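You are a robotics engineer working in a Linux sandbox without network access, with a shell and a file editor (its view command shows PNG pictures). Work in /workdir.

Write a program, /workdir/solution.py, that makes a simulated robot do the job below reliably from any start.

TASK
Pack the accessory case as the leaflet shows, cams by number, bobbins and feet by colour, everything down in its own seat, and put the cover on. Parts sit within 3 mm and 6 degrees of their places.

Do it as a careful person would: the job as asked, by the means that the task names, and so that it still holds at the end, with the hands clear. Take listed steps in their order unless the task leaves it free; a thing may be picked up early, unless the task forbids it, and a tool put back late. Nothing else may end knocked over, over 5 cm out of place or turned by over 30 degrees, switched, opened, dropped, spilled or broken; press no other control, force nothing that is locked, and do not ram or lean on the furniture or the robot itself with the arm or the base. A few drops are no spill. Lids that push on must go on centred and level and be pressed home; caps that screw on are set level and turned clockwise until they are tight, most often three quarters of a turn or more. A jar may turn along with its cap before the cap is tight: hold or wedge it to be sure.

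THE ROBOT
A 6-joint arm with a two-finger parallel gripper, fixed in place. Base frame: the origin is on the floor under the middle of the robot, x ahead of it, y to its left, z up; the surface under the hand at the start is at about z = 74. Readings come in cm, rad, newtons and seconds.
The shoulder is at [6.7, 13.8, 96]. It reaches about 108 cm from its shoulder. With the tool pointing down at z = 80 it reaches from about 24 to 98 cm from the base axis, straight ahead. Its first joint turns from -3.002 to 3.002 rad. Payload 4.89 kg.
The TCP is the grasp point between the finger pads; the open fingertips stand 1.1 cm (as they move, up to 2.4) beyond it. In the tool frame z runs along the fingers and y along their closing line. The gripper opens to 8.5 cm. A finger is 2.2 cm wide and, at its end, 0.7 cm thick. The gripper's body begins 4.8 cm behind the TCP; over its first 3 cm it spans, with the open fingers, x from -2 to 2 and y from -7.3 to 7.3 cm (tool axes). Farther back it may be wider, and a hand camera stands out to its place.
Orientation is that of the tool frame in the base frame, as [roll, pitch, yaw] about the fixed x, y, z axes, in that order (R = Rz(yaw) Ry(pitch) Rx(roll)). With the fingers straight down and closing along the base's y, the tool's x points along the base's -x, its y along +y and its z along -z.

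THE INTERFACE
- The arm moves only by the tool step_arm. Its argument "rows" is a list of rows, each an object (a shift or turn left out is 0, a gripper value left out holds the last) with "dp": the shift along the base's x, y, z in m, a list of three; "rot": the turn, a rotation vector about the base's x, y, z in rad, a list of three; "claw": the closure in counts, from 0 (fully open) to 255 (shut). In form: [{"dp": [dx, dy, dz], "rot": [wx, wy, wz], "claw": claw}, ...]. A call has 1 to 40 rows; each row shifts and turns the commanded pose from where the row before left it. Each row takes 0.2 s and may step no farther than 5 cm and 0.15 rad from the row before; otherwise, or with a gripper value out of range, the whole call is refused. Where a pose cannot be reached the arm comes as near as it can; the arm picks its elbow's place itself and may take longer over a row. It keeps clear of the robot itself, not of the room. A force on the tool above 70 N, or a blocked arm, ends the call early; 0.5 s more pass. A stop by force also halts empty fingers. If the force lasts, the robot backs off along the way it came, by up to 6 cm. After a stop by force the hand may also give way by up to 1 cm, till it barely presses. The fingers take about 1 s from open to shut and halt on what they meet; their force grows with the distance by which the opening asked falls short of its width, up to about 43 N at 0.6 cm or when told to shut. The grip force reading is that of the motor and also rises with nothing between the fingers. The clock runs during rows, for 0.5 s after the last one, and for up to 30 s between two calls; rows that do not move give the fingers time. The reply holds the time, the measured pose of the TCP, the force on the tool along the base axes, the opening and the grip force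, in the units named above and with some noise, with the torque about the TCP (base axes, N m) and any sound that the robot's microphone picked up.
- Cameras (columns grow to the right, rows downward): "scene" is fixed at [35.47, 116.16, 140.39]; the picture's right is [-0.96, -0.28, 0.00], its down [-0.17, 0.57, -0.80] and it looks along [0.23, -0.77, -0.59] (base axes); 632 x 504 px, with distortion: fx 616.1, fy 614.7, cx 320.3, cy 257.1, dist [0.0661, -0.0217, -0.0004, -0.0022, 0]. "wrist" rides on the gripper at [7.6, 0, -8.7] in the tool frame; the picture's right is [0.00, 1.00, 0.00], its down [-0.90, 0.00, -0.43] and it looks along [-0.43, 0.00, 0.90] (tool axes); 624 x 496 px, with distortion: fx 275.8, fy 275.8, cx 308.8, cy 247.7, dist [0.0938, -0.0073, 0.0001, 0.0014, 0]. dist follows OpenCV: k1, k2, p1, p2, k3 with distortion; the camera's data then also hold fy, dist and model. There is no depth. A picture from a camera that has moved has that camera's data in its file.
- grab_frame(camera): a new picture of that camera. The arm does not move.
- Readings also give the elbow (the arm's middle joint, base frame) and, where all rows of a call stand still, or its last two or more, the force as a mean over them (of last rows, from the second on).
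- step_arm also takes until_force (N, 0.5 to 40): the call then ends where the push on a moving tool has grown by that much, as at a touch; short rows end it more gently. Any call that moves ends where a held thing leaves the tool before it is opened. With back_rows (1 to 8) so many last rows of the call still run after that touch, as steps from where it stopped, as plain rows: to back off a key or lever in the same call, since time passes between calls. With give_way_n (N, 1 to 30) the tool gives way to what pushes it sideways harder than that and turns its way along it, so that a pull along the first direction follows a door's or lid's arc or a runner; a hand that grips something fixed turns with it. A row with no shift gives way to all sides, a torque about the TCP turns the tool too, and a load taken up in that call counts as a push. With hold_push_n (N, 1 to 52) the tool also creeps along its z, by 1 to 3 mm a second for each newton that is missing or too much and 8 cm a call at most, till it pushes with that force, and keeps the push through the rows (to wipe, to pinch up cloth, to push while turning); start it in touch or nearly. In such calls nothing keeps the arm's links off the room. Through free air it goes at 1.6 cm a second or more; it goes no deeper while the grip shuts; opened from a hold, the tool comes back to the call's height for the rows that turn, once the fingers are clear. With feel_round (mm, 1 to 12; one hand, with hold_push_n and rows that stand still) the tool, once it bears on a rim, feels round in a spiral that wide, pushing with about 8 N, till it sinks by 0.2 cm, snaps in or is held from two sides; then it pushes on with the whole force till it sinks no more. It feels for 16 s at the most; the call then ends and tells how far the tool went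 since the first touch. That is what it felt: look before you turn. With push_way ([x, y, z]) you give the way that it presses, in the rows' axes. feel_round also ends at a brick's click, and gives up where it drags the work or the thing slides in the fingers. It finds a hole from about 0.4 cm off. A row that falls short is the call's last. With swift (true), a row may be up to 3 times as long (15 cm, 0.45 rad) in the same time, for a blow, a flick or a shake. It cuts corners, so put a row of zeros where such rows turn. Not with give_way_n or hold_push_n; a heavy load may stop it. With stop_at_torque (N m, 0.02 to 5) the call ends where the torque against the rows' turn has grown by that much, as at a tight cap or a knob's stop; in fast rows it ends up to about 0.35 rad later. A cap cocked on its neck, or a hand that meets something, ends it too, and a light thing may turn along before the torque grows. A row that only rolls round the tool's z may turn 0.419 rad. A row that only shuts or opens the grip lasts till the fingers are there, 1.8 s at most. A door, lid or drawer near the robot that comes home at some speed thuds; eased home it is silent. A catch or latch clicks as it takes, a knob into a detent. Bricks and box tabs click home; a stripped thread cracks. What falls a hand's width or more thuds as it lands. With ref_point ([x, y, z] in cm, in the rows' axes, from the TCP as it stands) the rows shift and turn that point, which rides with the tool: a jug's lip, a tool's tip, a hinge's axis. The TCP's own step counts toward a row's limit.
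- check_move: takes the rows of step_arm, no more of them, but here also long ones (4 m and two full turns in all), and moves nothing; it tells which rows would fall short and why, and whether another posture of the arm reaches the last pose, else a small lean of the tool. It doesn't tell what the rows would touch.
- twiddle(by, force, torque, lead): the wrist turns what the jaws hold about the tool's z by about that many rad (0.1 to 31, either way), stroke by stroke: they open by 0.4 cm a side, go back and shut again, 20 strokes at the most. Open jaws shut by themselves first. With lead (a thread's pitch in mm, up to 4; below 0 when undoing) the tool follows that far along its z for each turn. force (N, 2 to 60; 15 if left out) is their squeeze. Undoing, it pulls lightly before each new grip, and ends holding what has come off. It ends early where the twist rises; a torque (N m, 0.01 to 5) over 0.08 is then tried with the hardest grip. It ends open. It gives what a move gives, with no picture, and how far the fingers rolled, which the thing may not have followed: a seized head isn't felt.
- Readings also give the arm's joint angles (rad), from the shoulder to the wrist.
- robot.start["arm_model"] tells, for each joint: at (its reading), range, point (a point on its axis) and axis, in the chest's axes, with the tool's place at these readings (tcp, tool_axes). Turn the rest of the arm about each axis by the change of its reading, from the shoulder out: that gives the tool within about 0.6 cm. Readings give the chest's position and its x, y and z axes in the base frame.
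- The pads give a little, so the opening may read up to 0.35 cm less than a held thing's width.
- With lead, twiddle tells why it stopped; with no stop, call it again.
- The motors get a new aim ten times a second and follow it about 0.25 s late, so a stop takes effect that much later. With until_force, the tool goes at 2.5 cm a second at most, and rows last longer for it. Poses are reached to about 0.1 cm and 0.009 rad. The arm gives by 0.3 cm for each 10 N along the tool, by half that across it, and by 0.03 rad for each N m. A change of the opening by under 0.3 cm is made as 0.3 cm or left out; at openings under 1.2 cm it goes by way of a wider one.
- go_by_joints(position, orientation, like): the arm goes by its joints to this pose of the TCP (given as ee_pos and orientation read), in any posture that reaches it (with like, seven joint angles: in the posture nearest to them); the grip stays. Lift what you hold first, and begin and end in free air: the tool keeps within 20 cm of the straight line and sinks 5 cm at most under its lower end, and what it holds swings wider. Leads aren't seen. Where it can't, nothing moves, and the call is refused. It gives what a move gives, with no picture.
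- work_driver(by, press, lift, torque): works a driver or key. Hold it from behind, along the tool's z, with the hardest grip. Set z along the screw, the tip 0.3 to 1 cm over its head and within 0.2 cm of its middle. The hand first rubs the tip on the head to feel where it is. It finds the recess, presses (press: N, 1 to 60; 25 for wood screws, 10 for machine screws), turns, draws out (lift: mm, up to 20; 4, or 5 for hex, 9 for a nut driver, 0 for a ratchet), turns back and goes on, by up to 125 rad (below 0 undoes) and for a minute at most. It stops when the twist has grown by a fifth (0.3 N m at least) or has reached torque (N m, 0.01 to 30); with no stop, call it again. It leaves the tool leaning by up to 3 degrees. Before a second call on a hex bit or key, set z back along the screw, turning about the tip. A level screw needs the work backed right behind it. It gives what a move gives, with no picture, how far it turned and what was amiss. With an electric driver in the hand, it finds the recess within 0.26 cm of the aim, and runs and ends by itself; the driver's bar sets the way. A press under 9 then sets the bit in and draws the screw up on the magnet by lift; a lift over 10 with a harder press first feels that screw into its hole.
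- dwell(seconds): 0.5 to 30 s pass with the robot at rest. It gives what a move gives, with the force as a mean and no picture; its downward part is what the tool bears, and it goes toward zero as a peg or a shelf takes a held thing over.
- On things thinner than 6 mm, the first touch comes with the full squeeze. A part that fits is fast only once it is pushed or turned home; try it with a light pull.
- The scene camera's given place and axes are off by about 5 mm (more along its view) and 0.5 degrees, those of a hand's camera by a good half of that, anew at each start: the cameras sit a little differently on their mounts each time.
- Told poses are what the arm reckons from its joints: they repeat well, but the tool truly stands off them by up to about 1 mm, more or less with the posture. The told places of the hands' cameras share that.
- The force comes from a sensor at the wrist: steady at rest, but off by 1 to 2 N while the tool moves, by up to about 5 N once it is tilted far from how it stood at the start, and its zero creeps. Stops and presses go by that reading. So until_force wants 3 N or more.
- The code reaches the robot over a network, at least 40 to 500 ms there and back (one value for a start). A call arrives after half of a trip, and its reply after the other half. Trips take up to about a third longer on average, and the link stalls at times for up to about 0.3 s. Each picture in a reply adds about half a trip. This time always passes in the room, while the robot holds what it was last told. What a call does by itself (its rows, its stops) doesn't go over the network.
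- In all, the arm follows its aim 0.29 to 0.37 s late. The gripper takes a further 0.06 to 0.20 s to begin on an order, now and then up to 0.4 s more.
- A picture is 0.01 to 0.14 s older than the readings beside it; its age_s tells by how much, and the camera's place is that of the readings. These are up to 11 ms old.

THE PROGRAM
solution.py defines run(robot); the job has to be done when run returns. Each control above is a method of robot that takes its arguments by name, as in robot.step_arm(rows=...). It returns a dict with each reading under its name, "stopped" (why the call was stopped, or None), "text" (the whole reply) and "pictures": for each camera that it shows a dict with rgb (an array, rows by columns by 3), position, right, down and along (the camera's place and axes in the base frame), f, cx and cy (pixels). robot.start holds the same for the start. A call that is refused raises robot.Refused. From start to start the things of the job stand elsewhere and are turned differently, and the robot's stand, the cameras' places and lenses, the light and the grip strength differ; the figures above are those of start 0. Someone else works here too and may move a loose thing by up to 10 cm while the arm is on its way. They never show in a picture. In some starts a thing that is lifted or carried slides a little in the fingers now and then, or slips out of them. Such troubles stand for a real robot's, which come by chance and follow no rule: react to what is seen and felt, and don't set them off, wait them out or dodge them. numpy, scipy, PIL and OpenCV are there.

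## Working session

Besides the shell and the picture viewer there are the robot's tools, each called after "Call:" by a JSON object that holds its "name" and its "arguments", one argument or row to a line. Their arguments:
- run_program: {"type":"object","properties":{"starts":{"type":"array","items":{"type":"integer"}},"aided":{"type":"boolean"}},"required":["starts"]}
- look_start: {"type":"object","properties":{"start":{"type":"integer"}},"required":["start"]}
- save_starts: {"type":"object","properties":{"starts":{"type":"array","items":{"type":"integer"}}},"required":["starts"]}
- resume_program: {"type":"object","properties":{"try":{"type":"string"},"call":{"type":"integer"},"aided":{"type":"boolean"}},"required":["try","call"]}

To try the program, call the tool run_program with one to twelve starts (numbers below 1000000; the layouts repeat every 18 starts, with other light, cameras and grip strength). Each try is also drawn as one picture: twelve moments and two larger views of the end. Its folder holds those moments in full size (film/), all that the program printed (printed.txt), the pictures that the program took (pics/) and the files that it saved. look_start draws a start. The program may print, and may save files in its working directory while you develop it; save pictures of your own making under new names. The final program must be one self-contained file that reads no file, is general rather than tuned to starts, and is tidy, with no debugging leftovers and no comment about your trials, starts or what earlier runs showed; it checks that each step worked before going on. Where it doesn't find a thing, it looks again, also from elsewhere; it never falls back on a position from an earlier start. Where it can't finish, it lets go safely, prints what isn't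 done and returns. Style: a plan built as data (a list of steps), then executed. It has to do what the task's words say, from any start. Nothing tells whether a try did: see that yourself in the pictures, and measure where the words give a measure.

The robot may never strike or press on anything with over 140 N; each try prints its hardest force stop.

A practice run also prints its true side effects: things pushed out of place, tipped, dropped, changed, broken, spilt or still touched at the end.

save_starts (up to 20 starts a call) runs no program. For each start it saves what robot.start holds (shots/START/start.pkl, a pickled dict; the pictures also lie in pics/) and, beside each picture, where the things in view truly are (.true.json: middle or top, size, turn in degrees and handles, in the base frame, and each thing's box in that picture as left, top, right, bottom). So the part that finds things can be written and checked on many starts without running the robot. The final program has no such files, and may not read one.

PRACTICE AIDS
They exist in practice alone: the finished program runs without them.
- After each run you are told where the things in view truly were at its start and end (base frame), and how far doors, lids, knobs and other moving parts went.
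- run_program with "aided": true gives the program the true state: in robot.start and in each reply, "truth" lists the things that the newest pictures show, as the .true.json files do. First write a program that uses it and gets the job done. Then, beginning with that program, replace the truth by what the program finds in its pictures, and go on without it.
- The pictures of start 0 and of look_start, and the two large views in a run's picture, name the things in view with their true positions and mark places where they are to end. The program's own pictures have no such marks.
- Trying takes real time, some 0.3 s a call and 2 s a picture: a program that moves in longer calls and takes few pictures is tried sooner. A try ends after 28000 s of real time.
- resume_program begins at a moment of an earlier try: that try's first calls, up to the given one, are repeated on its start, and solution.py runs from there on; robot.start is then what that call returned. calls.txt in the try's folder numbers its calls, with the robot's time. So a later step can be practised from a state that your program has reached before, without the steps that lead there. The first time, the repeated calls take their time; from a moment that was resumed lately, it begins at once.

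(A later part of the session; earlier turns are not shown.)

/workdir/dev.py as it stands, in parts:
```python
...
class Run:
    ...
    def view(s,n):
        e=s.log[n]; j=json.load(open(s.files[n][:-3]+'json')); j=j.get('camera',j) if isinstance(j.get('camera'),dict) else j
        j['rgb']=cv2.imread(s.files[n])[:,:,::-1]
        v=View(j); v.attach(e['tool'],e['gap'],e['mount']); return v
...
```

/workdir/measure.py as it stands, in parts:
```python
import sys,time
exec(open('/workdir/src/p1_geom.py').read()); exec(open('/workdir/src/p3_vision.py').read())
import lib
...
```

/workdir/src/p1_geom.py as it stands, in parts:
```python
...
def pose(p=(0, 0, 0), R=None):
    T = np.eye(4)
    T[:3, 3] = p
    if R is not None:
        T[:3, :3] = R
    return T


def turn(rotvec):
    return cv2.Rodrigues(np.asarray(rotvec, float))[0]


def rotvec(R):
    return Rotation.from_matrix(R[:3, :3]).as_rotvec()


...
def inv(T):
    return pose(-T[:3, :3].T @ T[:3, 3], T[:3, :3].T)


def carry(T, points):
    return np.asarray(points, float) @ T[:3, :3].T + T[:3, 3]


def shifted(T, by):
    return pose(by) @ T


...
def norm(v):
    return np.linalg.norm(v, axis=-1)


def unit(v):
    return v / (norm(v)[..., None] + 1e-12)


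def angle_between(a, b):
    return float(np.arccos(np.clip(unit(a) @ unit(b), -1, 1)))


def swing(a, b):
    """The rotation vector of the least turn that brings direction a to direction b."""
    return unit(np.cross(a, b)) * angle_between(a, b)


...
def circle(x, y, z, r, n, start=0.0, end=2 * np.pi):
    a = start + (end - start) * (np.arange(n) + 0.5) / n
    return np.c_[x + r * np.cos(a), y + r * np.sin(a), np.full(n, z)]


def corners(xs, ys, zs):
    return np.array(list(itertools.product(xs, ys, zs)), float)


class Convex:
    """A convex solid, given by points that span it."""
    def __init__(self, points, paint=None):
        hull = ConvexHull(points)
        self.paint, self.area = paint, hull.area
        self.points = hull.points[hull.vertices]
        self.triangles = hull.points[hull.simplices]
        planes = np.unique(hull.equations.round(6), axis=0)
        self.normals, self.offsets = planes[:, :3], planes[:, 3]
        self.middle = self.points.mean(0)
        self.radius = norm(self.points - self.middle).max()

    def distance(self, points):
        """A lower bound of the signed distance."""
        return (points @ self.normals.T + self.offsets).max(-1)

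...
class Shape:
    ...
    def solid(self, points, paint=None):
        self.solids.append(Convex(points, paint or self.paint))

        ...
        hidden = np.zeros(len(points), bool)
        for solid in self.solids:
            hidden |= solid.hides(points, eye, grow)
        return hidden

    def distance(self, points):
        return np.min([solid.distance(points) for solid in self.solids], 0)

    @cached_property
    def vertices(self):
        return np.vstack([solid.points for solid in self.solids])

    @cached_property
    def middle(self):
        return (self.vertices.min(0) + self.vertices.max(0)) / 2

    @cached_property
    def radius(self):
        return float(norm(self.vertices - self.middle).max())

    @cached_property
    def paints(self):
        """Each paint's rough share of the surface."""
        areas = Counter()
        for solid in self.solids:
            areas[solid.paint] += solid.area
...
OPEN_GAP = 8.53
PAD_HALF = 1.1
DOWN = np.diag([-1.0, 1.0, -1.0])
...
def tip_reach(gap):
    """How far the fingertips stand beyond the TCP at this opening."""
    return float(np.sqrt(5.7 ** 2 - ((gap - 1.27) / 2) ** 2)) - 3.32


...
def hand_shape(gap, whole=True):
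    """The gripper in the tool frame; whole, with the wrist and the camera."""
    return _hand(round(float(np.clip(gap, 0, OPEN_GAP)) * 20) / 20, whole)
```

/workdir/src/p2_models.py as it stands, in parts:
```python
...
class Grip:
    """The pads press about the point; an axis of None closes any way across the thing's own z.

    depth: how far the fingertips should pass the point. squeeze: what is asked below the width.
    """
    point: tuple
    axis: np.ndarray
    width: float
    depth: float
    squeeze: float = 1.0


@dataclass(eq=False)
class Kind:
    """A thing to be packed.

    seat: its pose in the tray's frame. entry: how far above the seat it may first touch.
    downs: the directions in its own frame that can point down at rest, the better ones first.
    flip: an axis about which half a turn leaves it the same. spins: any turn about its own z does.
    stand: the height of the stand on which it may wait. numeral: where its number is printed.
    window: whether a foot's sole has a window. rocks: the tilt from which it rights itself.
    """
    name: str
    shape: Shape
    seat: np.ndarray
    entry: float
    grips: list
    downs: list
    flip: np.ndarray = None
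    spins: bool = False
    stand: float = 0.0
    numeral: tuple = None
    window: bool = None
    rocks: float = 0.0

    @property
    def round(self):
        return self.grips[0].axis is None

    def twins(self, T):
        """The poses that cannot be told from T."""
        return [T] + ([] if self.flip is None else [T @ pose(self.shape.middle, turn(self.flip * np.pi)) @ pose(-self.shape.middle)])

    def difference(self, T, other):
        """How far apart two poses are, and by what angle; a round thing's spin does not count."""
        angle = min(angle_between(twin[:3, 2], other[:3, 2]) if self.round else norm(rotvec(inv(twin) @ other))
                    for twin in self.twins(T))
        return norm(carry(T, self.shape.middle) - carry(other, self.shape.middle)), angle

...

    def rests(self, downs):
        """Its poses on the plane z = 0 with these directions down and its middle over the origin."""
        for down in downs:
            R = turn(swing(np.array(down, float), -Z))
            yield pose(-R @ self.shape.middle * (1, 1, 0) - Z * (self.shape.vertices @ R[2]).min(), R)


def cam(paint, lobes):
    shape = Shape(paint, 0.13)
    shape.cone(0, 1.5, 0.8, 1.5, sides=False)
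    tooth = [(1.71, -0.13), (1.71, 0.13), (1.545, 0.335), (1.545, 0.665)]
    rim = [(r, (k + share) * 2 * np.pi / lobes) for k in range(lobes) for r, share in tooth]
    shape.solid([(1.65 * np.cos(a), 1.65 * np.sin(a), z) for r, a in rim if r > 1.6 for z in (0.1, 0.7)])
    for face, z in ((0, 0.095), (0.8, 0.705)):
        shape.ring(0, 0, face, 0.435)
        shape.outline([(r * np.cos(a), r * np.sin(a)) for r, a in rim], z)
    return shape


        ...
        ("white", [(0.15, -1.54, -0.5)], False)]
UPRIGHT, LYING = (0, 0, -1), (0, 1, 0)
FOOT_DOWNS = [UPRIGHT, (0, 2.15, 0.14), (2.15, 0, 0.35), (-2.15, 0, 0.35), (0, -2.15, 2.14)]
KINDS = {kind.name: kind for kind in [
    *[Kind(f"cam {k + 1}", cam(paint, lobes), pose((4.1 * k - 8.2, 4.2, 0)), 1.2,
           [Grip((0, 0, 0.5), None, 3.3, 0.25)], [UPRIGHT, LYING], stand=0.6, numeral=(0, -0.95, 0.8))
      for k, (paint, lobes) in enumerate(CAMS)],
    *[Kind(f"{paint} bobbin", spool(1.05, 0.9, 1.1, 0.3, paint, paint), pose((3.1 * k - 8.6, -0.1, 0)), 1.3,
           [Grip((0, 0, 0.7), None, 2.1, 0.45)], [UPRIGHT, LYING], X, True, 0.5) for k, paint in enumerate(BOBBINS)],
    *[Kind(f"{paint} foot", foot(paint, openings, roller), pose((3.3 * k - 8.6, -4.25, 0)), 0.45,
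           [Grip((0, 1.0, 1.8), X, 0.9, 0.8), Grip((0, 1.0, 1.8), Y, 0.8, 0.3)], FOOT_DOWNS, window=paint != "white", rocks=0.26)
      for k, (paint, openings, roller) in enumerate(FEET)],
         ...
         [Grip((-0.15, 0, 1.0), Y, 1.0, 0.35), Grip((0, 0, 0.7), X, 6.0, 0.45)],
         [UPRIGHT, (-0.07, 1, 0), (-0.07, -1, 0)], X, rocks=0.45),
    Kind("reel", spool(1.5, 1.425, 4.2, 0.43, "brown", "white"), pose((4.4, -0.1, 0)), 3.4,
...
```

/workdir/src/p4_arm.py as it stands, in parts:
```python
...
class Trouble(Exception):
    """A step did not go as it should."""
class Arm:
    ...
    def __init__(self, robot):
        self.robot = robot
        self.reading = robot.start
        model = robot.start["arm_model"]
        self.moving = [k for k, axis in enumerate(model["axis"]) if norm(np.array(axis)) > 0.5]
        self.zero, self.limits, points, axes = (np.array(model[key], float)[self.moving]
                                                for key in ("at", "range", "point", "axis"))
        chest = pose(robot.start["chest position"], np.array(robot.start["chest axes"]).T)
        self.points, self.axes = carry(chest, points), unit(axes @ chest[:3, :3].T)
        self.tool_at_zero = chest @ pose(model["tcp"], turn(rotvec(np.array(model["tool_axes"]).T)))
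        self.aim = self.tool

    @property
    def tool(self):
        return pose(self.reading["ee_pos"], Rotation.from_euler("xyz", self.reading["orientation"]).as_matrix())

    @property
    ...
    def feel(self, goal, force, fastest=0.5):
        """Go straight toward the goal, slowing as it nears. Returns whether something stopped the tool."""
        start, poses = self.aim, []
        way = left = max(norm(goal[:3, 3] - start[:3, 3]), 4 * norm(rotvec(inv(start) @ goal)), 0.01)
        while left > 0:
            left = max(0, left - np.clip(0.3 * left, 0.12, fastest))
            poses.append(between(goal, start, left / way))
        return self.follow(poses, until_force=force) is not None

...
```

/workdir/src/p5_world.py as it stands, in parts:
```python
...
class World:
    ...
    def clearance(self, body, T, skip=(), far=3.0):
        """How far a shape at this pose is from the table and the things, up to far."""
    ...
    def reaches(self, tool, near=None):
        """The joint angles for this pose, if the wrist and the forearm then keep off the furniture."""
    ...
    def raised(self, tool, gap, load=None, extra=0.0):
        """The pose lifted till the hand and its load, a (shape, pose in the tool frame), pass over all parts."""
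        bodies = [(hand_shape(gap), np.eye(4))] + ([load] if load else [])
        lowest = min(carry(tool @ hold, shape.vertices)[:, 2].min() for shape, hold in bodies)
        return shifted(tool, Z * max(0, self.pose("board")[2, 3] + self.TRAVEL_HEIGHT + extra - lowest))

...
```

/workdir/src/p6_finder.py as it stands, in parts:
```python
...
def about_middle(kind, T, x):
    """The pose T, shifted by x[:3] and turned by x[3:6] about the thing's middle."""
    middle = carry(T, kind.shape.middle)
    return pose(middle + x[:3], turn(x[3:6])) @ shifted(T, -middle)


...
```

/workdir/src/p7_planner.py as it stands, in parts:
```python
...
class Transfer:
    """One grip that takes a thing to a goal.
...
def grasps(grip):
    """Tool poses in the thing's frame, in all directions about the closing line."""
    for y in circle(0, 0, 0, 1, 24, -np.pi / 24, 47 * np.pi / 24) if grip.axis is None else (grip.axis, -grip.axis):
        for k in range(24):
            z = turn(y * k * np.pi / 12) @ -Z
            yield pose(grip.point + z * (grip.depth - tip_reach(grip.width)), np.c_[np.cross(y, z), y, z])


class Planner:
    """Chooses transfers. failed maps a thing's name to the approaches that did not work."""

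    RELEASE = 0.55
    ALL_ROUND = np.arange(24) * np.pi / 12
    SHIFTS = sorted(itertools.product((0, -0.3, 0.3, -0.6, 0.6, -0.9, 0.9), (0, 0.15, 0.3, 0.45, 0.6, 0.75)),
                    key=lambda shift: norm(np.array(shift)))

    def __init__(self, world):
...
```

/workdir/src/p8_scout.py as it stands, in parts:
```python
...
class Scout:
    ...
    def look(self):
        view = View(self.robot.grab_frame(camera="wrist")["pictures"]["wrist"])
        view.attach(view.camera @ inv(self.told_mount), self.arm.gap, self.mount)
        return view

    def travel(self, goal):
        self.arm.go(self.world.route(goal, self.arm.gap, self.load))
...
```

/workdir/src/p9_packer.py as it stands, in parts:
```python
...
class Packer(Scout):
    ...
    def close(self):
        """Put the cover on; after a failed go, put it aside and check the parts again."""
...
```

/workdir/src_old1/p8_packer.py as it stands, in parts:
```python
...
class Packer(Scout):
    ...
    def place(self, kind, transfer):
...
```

```bash
cd /workdir && cp -r src src_old2 && cat > ed.py <<'E'
def sub(p,a,b):
    p={'1':'src/p1_geom.py','2':'src/p2_models.py','3':'src/p3_vision.py','4':'src/p4_arm.py','5':'src/p5_world.py','6':'src/p6_finder.py','7':'src/p7_planner.py','8':'src/p8_scout.py','9':'src/p9_packer.py'}.get(str(p),p)
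    s=open(p).read(); assert s.count(a)==1,(p,a[:60],s.count(a)); open(p,'w').write(s.replace(a,b))
def cut(p,a,b,new):
    """replace from marker a up to (not including) marker b; b None: to the end"""
    p={'1':'src/p1_geom.py','2':'src/p2_models.py','3':'src/p3_vision.py','4':'src/p4_arm.py','5':'src/p5_world.py','6':'src/p6_finder.py','7':'src/p7_planner.py','8':'src/p8_scout.py','9':'src/p9_packer.py'}.get(str(p),p)
    s=open(p).read(); assert s.count(a)==1,(p,a[:60],s.count(a)); i=s.index(a); j=len(s) if b is None else s.index(b,i+1)
    open(p,'w').write(s[:i]+new+s[j:])
E
python - <<'E'
from ed import *
sub(1,"self.paint, self.area = paint, hull.area","self.paint, self.area, self.volume = paint, hull.area, hull.volume")
sub(1,'''    @cached_property
    def radius(self):''','''    @cached_property
    def centre_of_mass(self):
        return np.average([solid.middle for solid in self.solids], 0, [solid.volume for solid in self.solids])

    @cached_property
    def hull(self):
        return Convex(self.vertices)

    @cached_property
    def radius(self):''')
sub(2,'''    depth: how far the fingertips should pass the point. squeeze: what is asked below the width.
    """
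    point: tuple
    axis: np.ndarray
    width: float
    depth: float
    squeeze: float = 1.0
''','''    depth: how far the fingertips should pass the point. squeeze: what is asked below the width.
    rough: the grip is not on known faces, and serves only to take the thing out of an awkward place.
    """
    point: tuple
    axis: np.ndarray
    width: float
    depth: float
    squeeze: float = 1.0
    rough: bool = False
''')
sub(2,'''    window: whether a foot's sole has a window. rocks: the tilt from which it rights itself.
''','''    window: whether a foot's sole has a window.
''')
sub(2,"    rocks: float = 0.0\n","")
sub(2,''', window=paint != "white", rocks=0.26)''',''',
           window=paint != "white")''')
sub(2,''', X, rocks=0.45),''',''', X),''')
sub(2,'''[Grip((0, 0, 0.5), None, 3.3, 0.25)], [UPRIGHT, LYING],''','''[Grip((0, 0, 0.5), None, 3.3, 0.25)], [UPRIGHT, LYING, FLIPPED],''')
sub(2,"UPRIGHT, LYING = (0, 0, -1), (0, 1, 0)","UPRIGHT, LYING, FLIPPED = (0, 0, -1), (0, 1, 0), (0, 1e-6, 1)")
sub(2,'''    def rests(self, downs):''','''    def tilt(self, T):
        return min(angle_between(twin[:3, 2], Z) for twin in self.twins(T))

    def rights_itself(self, T):
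        """Whether it comes to stand upright when it is let go in this attitude: its weight is well over its base."""
        centre = self.shape.centre_of_mass
        return any(up[2] > 0.2 and self.shape.hull.distance(centre - up * centre[2] / up[2] * (1.7, 1.7, 0.9)) < 0
                   for up in (twin[2, :3] for twin in self.twins(T)))

    def off_rest(self, T):
        """The angle between this attitude and the nearest one in which it can rest."""
        return min(abs(angle_between(twin[2, :3], Z) - angle_between(np.array(down), -Z)) if self.round
                   else angle_between(-twin[2, :3], np.array(down)) for twin in self.twins(T) for down in self.downs)

    def grounded(self, R):
        """Its pose in this attitude on the plane z = 0, with its middle over the origin."""
        return pose(-R @ self.shape.middle * (1, 1, 0) - Z * (self.shape.vertices @ R[2]).min(), R)

    def rests(self, downs):''')
cut(2,'''        """Its poses on the plane z = 0 with these directions down''','\n\ndef cam(','''        return [self.grounded(turn(swing(np.array(down, float), -Z))) for down in downs]
''')
sub(4,'''        self.aim = self.tool

    @property
    def tool(self):
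        return pose(self.reading["ee_pos"], Rotation.from_euler("xyz", self.reading["orientation"]).as_matrix())
''','''        self.offset = np.zeros(3)
        self.aim = self.tool

    @property
    def tool(self):
        return pose(self.reading["ee_pos"] + self.offset, Rotation.from_euler("xyz", self.reading["orientation"]).as_matrix())

    def correct(self, tool):
        """Take over the place of the tool at rest from the hand camera's data, which are finer than the readings."""
        change = (tool - self.tool)[:3, 3]
        self.offset, self.aim = self.offset + change, shifted(self.aim, change)
''')
sub(4,"np.clip(0.3 * left, 0.12, fastest)","min(max(0.3 * left, 0.12), fastest)")
sub(8,'''self.arm.gap, self.mount)
        return view
''','''self.arm.gap, self.mount)
        self.arm.correct(view.tool)
        return view
''')
cut(7,'class Planner:',None,'''def rough_grips(kind, T):
    """Grips across the thing as it lies, closing along all level directions."""
    centre, usual = kind.shape.centre_of_mass, kind.grips[0]
    least = np.ptp(kind.shape.vertices, axis=0).min() - usual.squeeze
    for axis in circle(0, 0, 0, 1, 12, 0, np.pi) @ T[:3, :3]:
        offsets = kind.shape.skin - centre
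        spans = offsets[abs(offsets @ np.cross(T[2, :3], axis)) < PAD_HALF + 0.3] @ axis
        width = float(np.ptp(spans))
        if width < OPEN_GAP - 1:
            yield Grip(centre + axis * (spans.min() + width / 2), axis, width, 0.6, width - least, True)


class Planner:
    """Chooses transfers. failed maps a thing's name to the approaches that did not work."""

    RELEASE = 0.55
    ALL_ROUND = np.arange(24) * np.pi / 12
    SHIFTS = np.array(sorted(corners((0, -0.3, 0.3, -0.6, 0.6, -0.9, 0.9), (0,), -np.arange(6) * 0.15), key=norm))
    SKEWS = [(0,), (0.26, -0.26, 0.52, -0.52, 0.78, -0.78)]

    def __init__(self, world):
        self.world, self.risks, self.failed = world, {}, defaultdict(list)

    def options(self, kind, T, grips, attitudes, most_lean):
        """(cost, grip, tool pose in the thing's frame, attitude at the end) for the grasps that suit both attitudes."""
        for number, grip in enumerate(grips):
            half = grip.width / 2 + 0.8
            shifts = self.SHIFTS[-self.SHIFTS[:, 2] < grip.depth]
            tips = corners((-PAD_HALF, PAD_HALF), (-half, half), (tip_reach(grip.width),)) + shifts[:, None]
            for G in grasps(grip):
                if -T[2, :3] @ G[:3, 2] < np.cos(most_lean) or abs(T[2, :3] @ G[:3, 1]) > 0.6:
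                    continue
                base = 0.3 * (grip.width if grip.rough else number) + 0.02 * norm(rotvec(inv(self.world.arm.aim) @ T @ G))
                base += sum(0.4 * np.exp(-(norm(rotvec(inv(G) @ old)) / 0.4) ** 2) for old in self.failed[kind.name])
                for extra, end in attitudes(G):
                    ups = np.array([T[2, :3], end[2, :3]])
                    leans, slants = np.arccos(np.clip(-ups @ G[:3, 2], -1, 1)), abs(ups @ G[:3, 1])
                    if leans.max() <= most_lean and slants.max() <= 0.6:
                        cost = base + extra + leans ** 2 @ (1, 1.5) + 3 * slants @ slants
                        clear = ((carry(G, tips) @ ups.T).min(1) > (kind.shape.vertices @ ups.T).min(0) + 0.12).all(1)
                        for shift in shifts[clear][:5]:
                            yield cost + 0.4 * shift @ shift, grip, G @ pose(shift), end

    def risk(self, tool, gap, load=None, skip=()):
        """A cost for how near the hand comes to things, here and on its way down; infinite where it cannot come."""
        key = (tuple(tool.round(2).ravel()), gap, skip)
        if key not in self.risks:
            risk = 0
            for up, wanted in ((0, 0.25), (1.0, 0.65), (3.0, 0.65)):
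                if risk < np.inf:
                    room = self.world.clearance(hand_shape(gap), shifted(tool, Z * up), skip, wanted)
                    risk += 0.4 * (1 - room / wanted) ** 2 if room > 0.12 else np.inf
            if risk < np.inf and any(self.world.reaches(T) is None for T in (self.world.raised(tool, gap, load), tool)):
                risk = np.inf
            self.risks[key] = risk
        return self.risks[key]

    def approach(self, T, grip, G, skews):
        """The risk, the approach and the opening that suit a grasp best; the pads undo a skew as they close."""
        best, point = (np.inf, None, None), carry(T, grip.point)
        for skew, room in itertools.product(skews, (1.4, 1.0, 0.65)):
            if best[0] > abs(skew) + 0.05:
                tool = pose(point, turn(Z * skew)) @ shifted(T @ G, -point)
                gap = min(OPEN_GAP, grip.width + room)
                best = min(best, (abs(skew) + self.risk(tool, gap), inv(T) @ tool, gap), key=lambda item: item[0])
        return best

    def transfer(self, kind, options, places, onto, skews):
        """The best transfer among the options, or None. places(attitude) gives the costs and poses at the end."""
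        T, best, least = self.world.pose(kind.name), None, np.inf
        for cost, grip, G, attitude in sorted(options, key=lambda item: item[0]):
            if cost >= least:
                break
            hold = inv(G)
            if hand_shape(grip.width + 0.3).distance(carry(hold, kind.shape.skin)).min() < 0.08:
                continue
            risk, approach, opening = self.approach(T, grip, G, skews)
            if cost + risk >= least:
                continue
            ends = [(extra + 0.02 * norm(rotvec(inv(T) @ end)), end) for extra, end in places(attitude)]
            for extra, end in sorted(ends, key=lambda item: item[0]):
                if cost + risk + extra >= least:
                    break
                total = cost + risk + extra + self.risk(end @ G, grip.width + self.RELEASE, (kind.shape, hold), (kind.name,))
                if total < least:
                    best, least = Transfer(grip, approach, opening, hold, inv(self.world.pose(onto)) @ end, onto), total - 0.03
        return best

    def to_pose(self, kind, goal, onto, skews):
        """A transfer to a pose in the frame of the tray or the board."""
        ends = [(0, end) for end in kind.twins(self.world.pose(onto) @ goal)]
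        options = self.options(kind, self.world.pose(kind.name), kind.grips, lambda G: ends, 0.6)
        return self.transfer(kind, options, lambda end: [(0, about_middle(kind, end, np.r_[0, 0, 0, Z * spin]))
                                                         for spin in (self.ALL_ROUND if kind.spins else [0])], onto, skews)

    def to_rest(self, kind, spots, rough, skews):
        """A transfer to a free spot of the board, where the thing stands upright or can be stood up the next time."""
        T, board = self.world.pose(kind.name), self.world.pose("board")

        def attitudes(G):
            for lean in np.arange(-6, 7) * 0.175:
                end = kind.grounded(turn(Y * lean) @ DOWN @ G[:3, :3].T)
                if rough:
                    yield 0, end
                elif kind.rights_itself(end):
                    yield 1.5 * kind.tilt(end) ** 2, end
                elif kind.off_rest(end) < 0.2:
                    yield 3 + 2 * kind.tilt(end), end

        def places(attitude):
            for (number, spot), spin in itertools.product(enumerate(spots), self.ALL_ROUND):
                end = board @ pose(spot, turn(Z * spin)) @ attitude
                if rough or kind.rights_itself(attitude) or abs(end[2, 2]) > 0.99:
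                    yield 0.05 * number, end
                elif kind.difference(T, end)[0] > 4 or kind.difference(T, end)[1] > 0.4:
                    top = unit(end[:3, 2] * (1, 1, 0))
                    leaning = turn(Z * np.arctan2(-top[1], -top[0])) @ turn(Y * -0.8) @ DOWN
                    yield 0.05 * number + self.risk(pose(carry(board, spot) + Z * 3.5, leaning), 3.0, None, (kind.name,)), end

        grips = list(rough_grips(kind, T)) if rough else kind.grips
        return self.transfer(kind, self.options(kind, T, grips, attitudes, 1.15), places, "board", skews)

    def first(self, ways):
        self.risks = {}
        for way, *arguments in ways:
            found = way(*arguments)
            if found:
                return found
        raise Trouble("no grip fits")

    def plan(self, kind, spots, vague):
        """A part's next transfer: to its seat if it stands upright, else to a rest that is better than its own."""
        upright = kind.tilt(self.world.pose(kind.name)) < 0.1
        ways = [way for skews in self.SKEWS
                for way in [(self.to_pose, kind, kind.seat, "tray", skews)] * upright + [(self.to_rest, kind, spots, False, skews)]]
        rough = [(self.to_rest, kind, spots, True, self.SKEWS[0])]
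        return self.first(rough + ways if vague or len(self.failed[kind.name]) % 3 == 2 else ways + rough)

    def plan_cover(self, goal, onto):
        return self.first([(self.to_pose, KINDS["cover"], goal, onto, skews) for skews in self.SKEWS])
''')
E
sed -n 1,30p src/p7_planner.py | head -5; cat t_plan.py
```

```text
# ------------------------------------------------------------------------------- choosing a grip

@dataclass
exec(open('/workdir/dev.py').read())
import sys,types
def world_of(s):
    st=pickle.load(open(f'shots/{s}/start.pkl','rb')); arm=Arm(types.SimpleNamespace(start=st)); w=World(arm)
    g=grid_of(s); T=pose(g+(0,23.5,.6),turn(-Z*np.pi/2)); w.put('tray',TRAY,T)
    B=T@pose((0,5.5,-1.6),turn(Z*np.pi/2)); w.put('board',BOARD,B)
    for name,(shape,at) in FURNITURE.items(): w.put(name,shape,B@pose((*at,-1.2)))
    tp=true_places(s)
    C=T@pose((-26.5,7,-1.6))
    if s==2: C=pose((65.5,59,75.2))
    w.put('cover',KINDS['cover'].shape,C)
    for n,t in tp.items():
        if n=='cover': continue
        k=KINDS[n]; down=k.downs[0]
        if t['tilt']>45:
            down=k.downs[1] if 'foot' not in n or t['tilt']<95 else k.downs[2]
        P=pose(R=turn(Z*np.radians(t['yaw'])))@next(k.rests([down])); c=np.array(t['centre'])
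        w.put(n,k.shape,shifted(P,c-carry(P,k.shape.middle)))
    return w
if __name__=='__main__':
  for s in map(int,sys.argv[1:]):
    w=world_of(s); p=Planner(w); print('layout',s)
    for n,k in KINDS.items():
        for stage in range(4):
            t=time.time()
            try: tr=p.plan(k,list(p.goals(k,[np.array([-9.,-17,0]),np.array([-8.,21,0])])))
            except Trouble as e: print('   ',n,'FAIL',e,'%.1fs'%(time.time()-t)); break
            a=w.pose(n)@tr.approach; goal=w.pose(tr.onto)@tr.goal; b=goal@inv(tr.hold)
            la,lb=[np.degrees(angle_between(x[:3,2],-Z)) for x in (a,b)]
            ra=w.clearance(hand_shape(tr.opening),a); rb=w.clearance(hand_shape(tr.grip.width+.55),b,(n,)); t=time.time()-t
            if la>1 or lb>1 or ra<.2 or rb<.14 or tr.onto!='tray' or t>2.5:
                print('    %-13s %-5s lean %2.0f/%2.0f room %.2f/%.2f open +%.2f yaw %4.0f/%4.0f'%(n,tr.onto,la,lb,ra,rb,tr.opening-tr.grip.width,np.degrees(heading(a)),np.degrees(heading(b))),carry(tr.hold,tr.grip.point),'%.1fs'%t)
            w.put(n,k.shape,goal)
            if tr.onto=='tray': break
```

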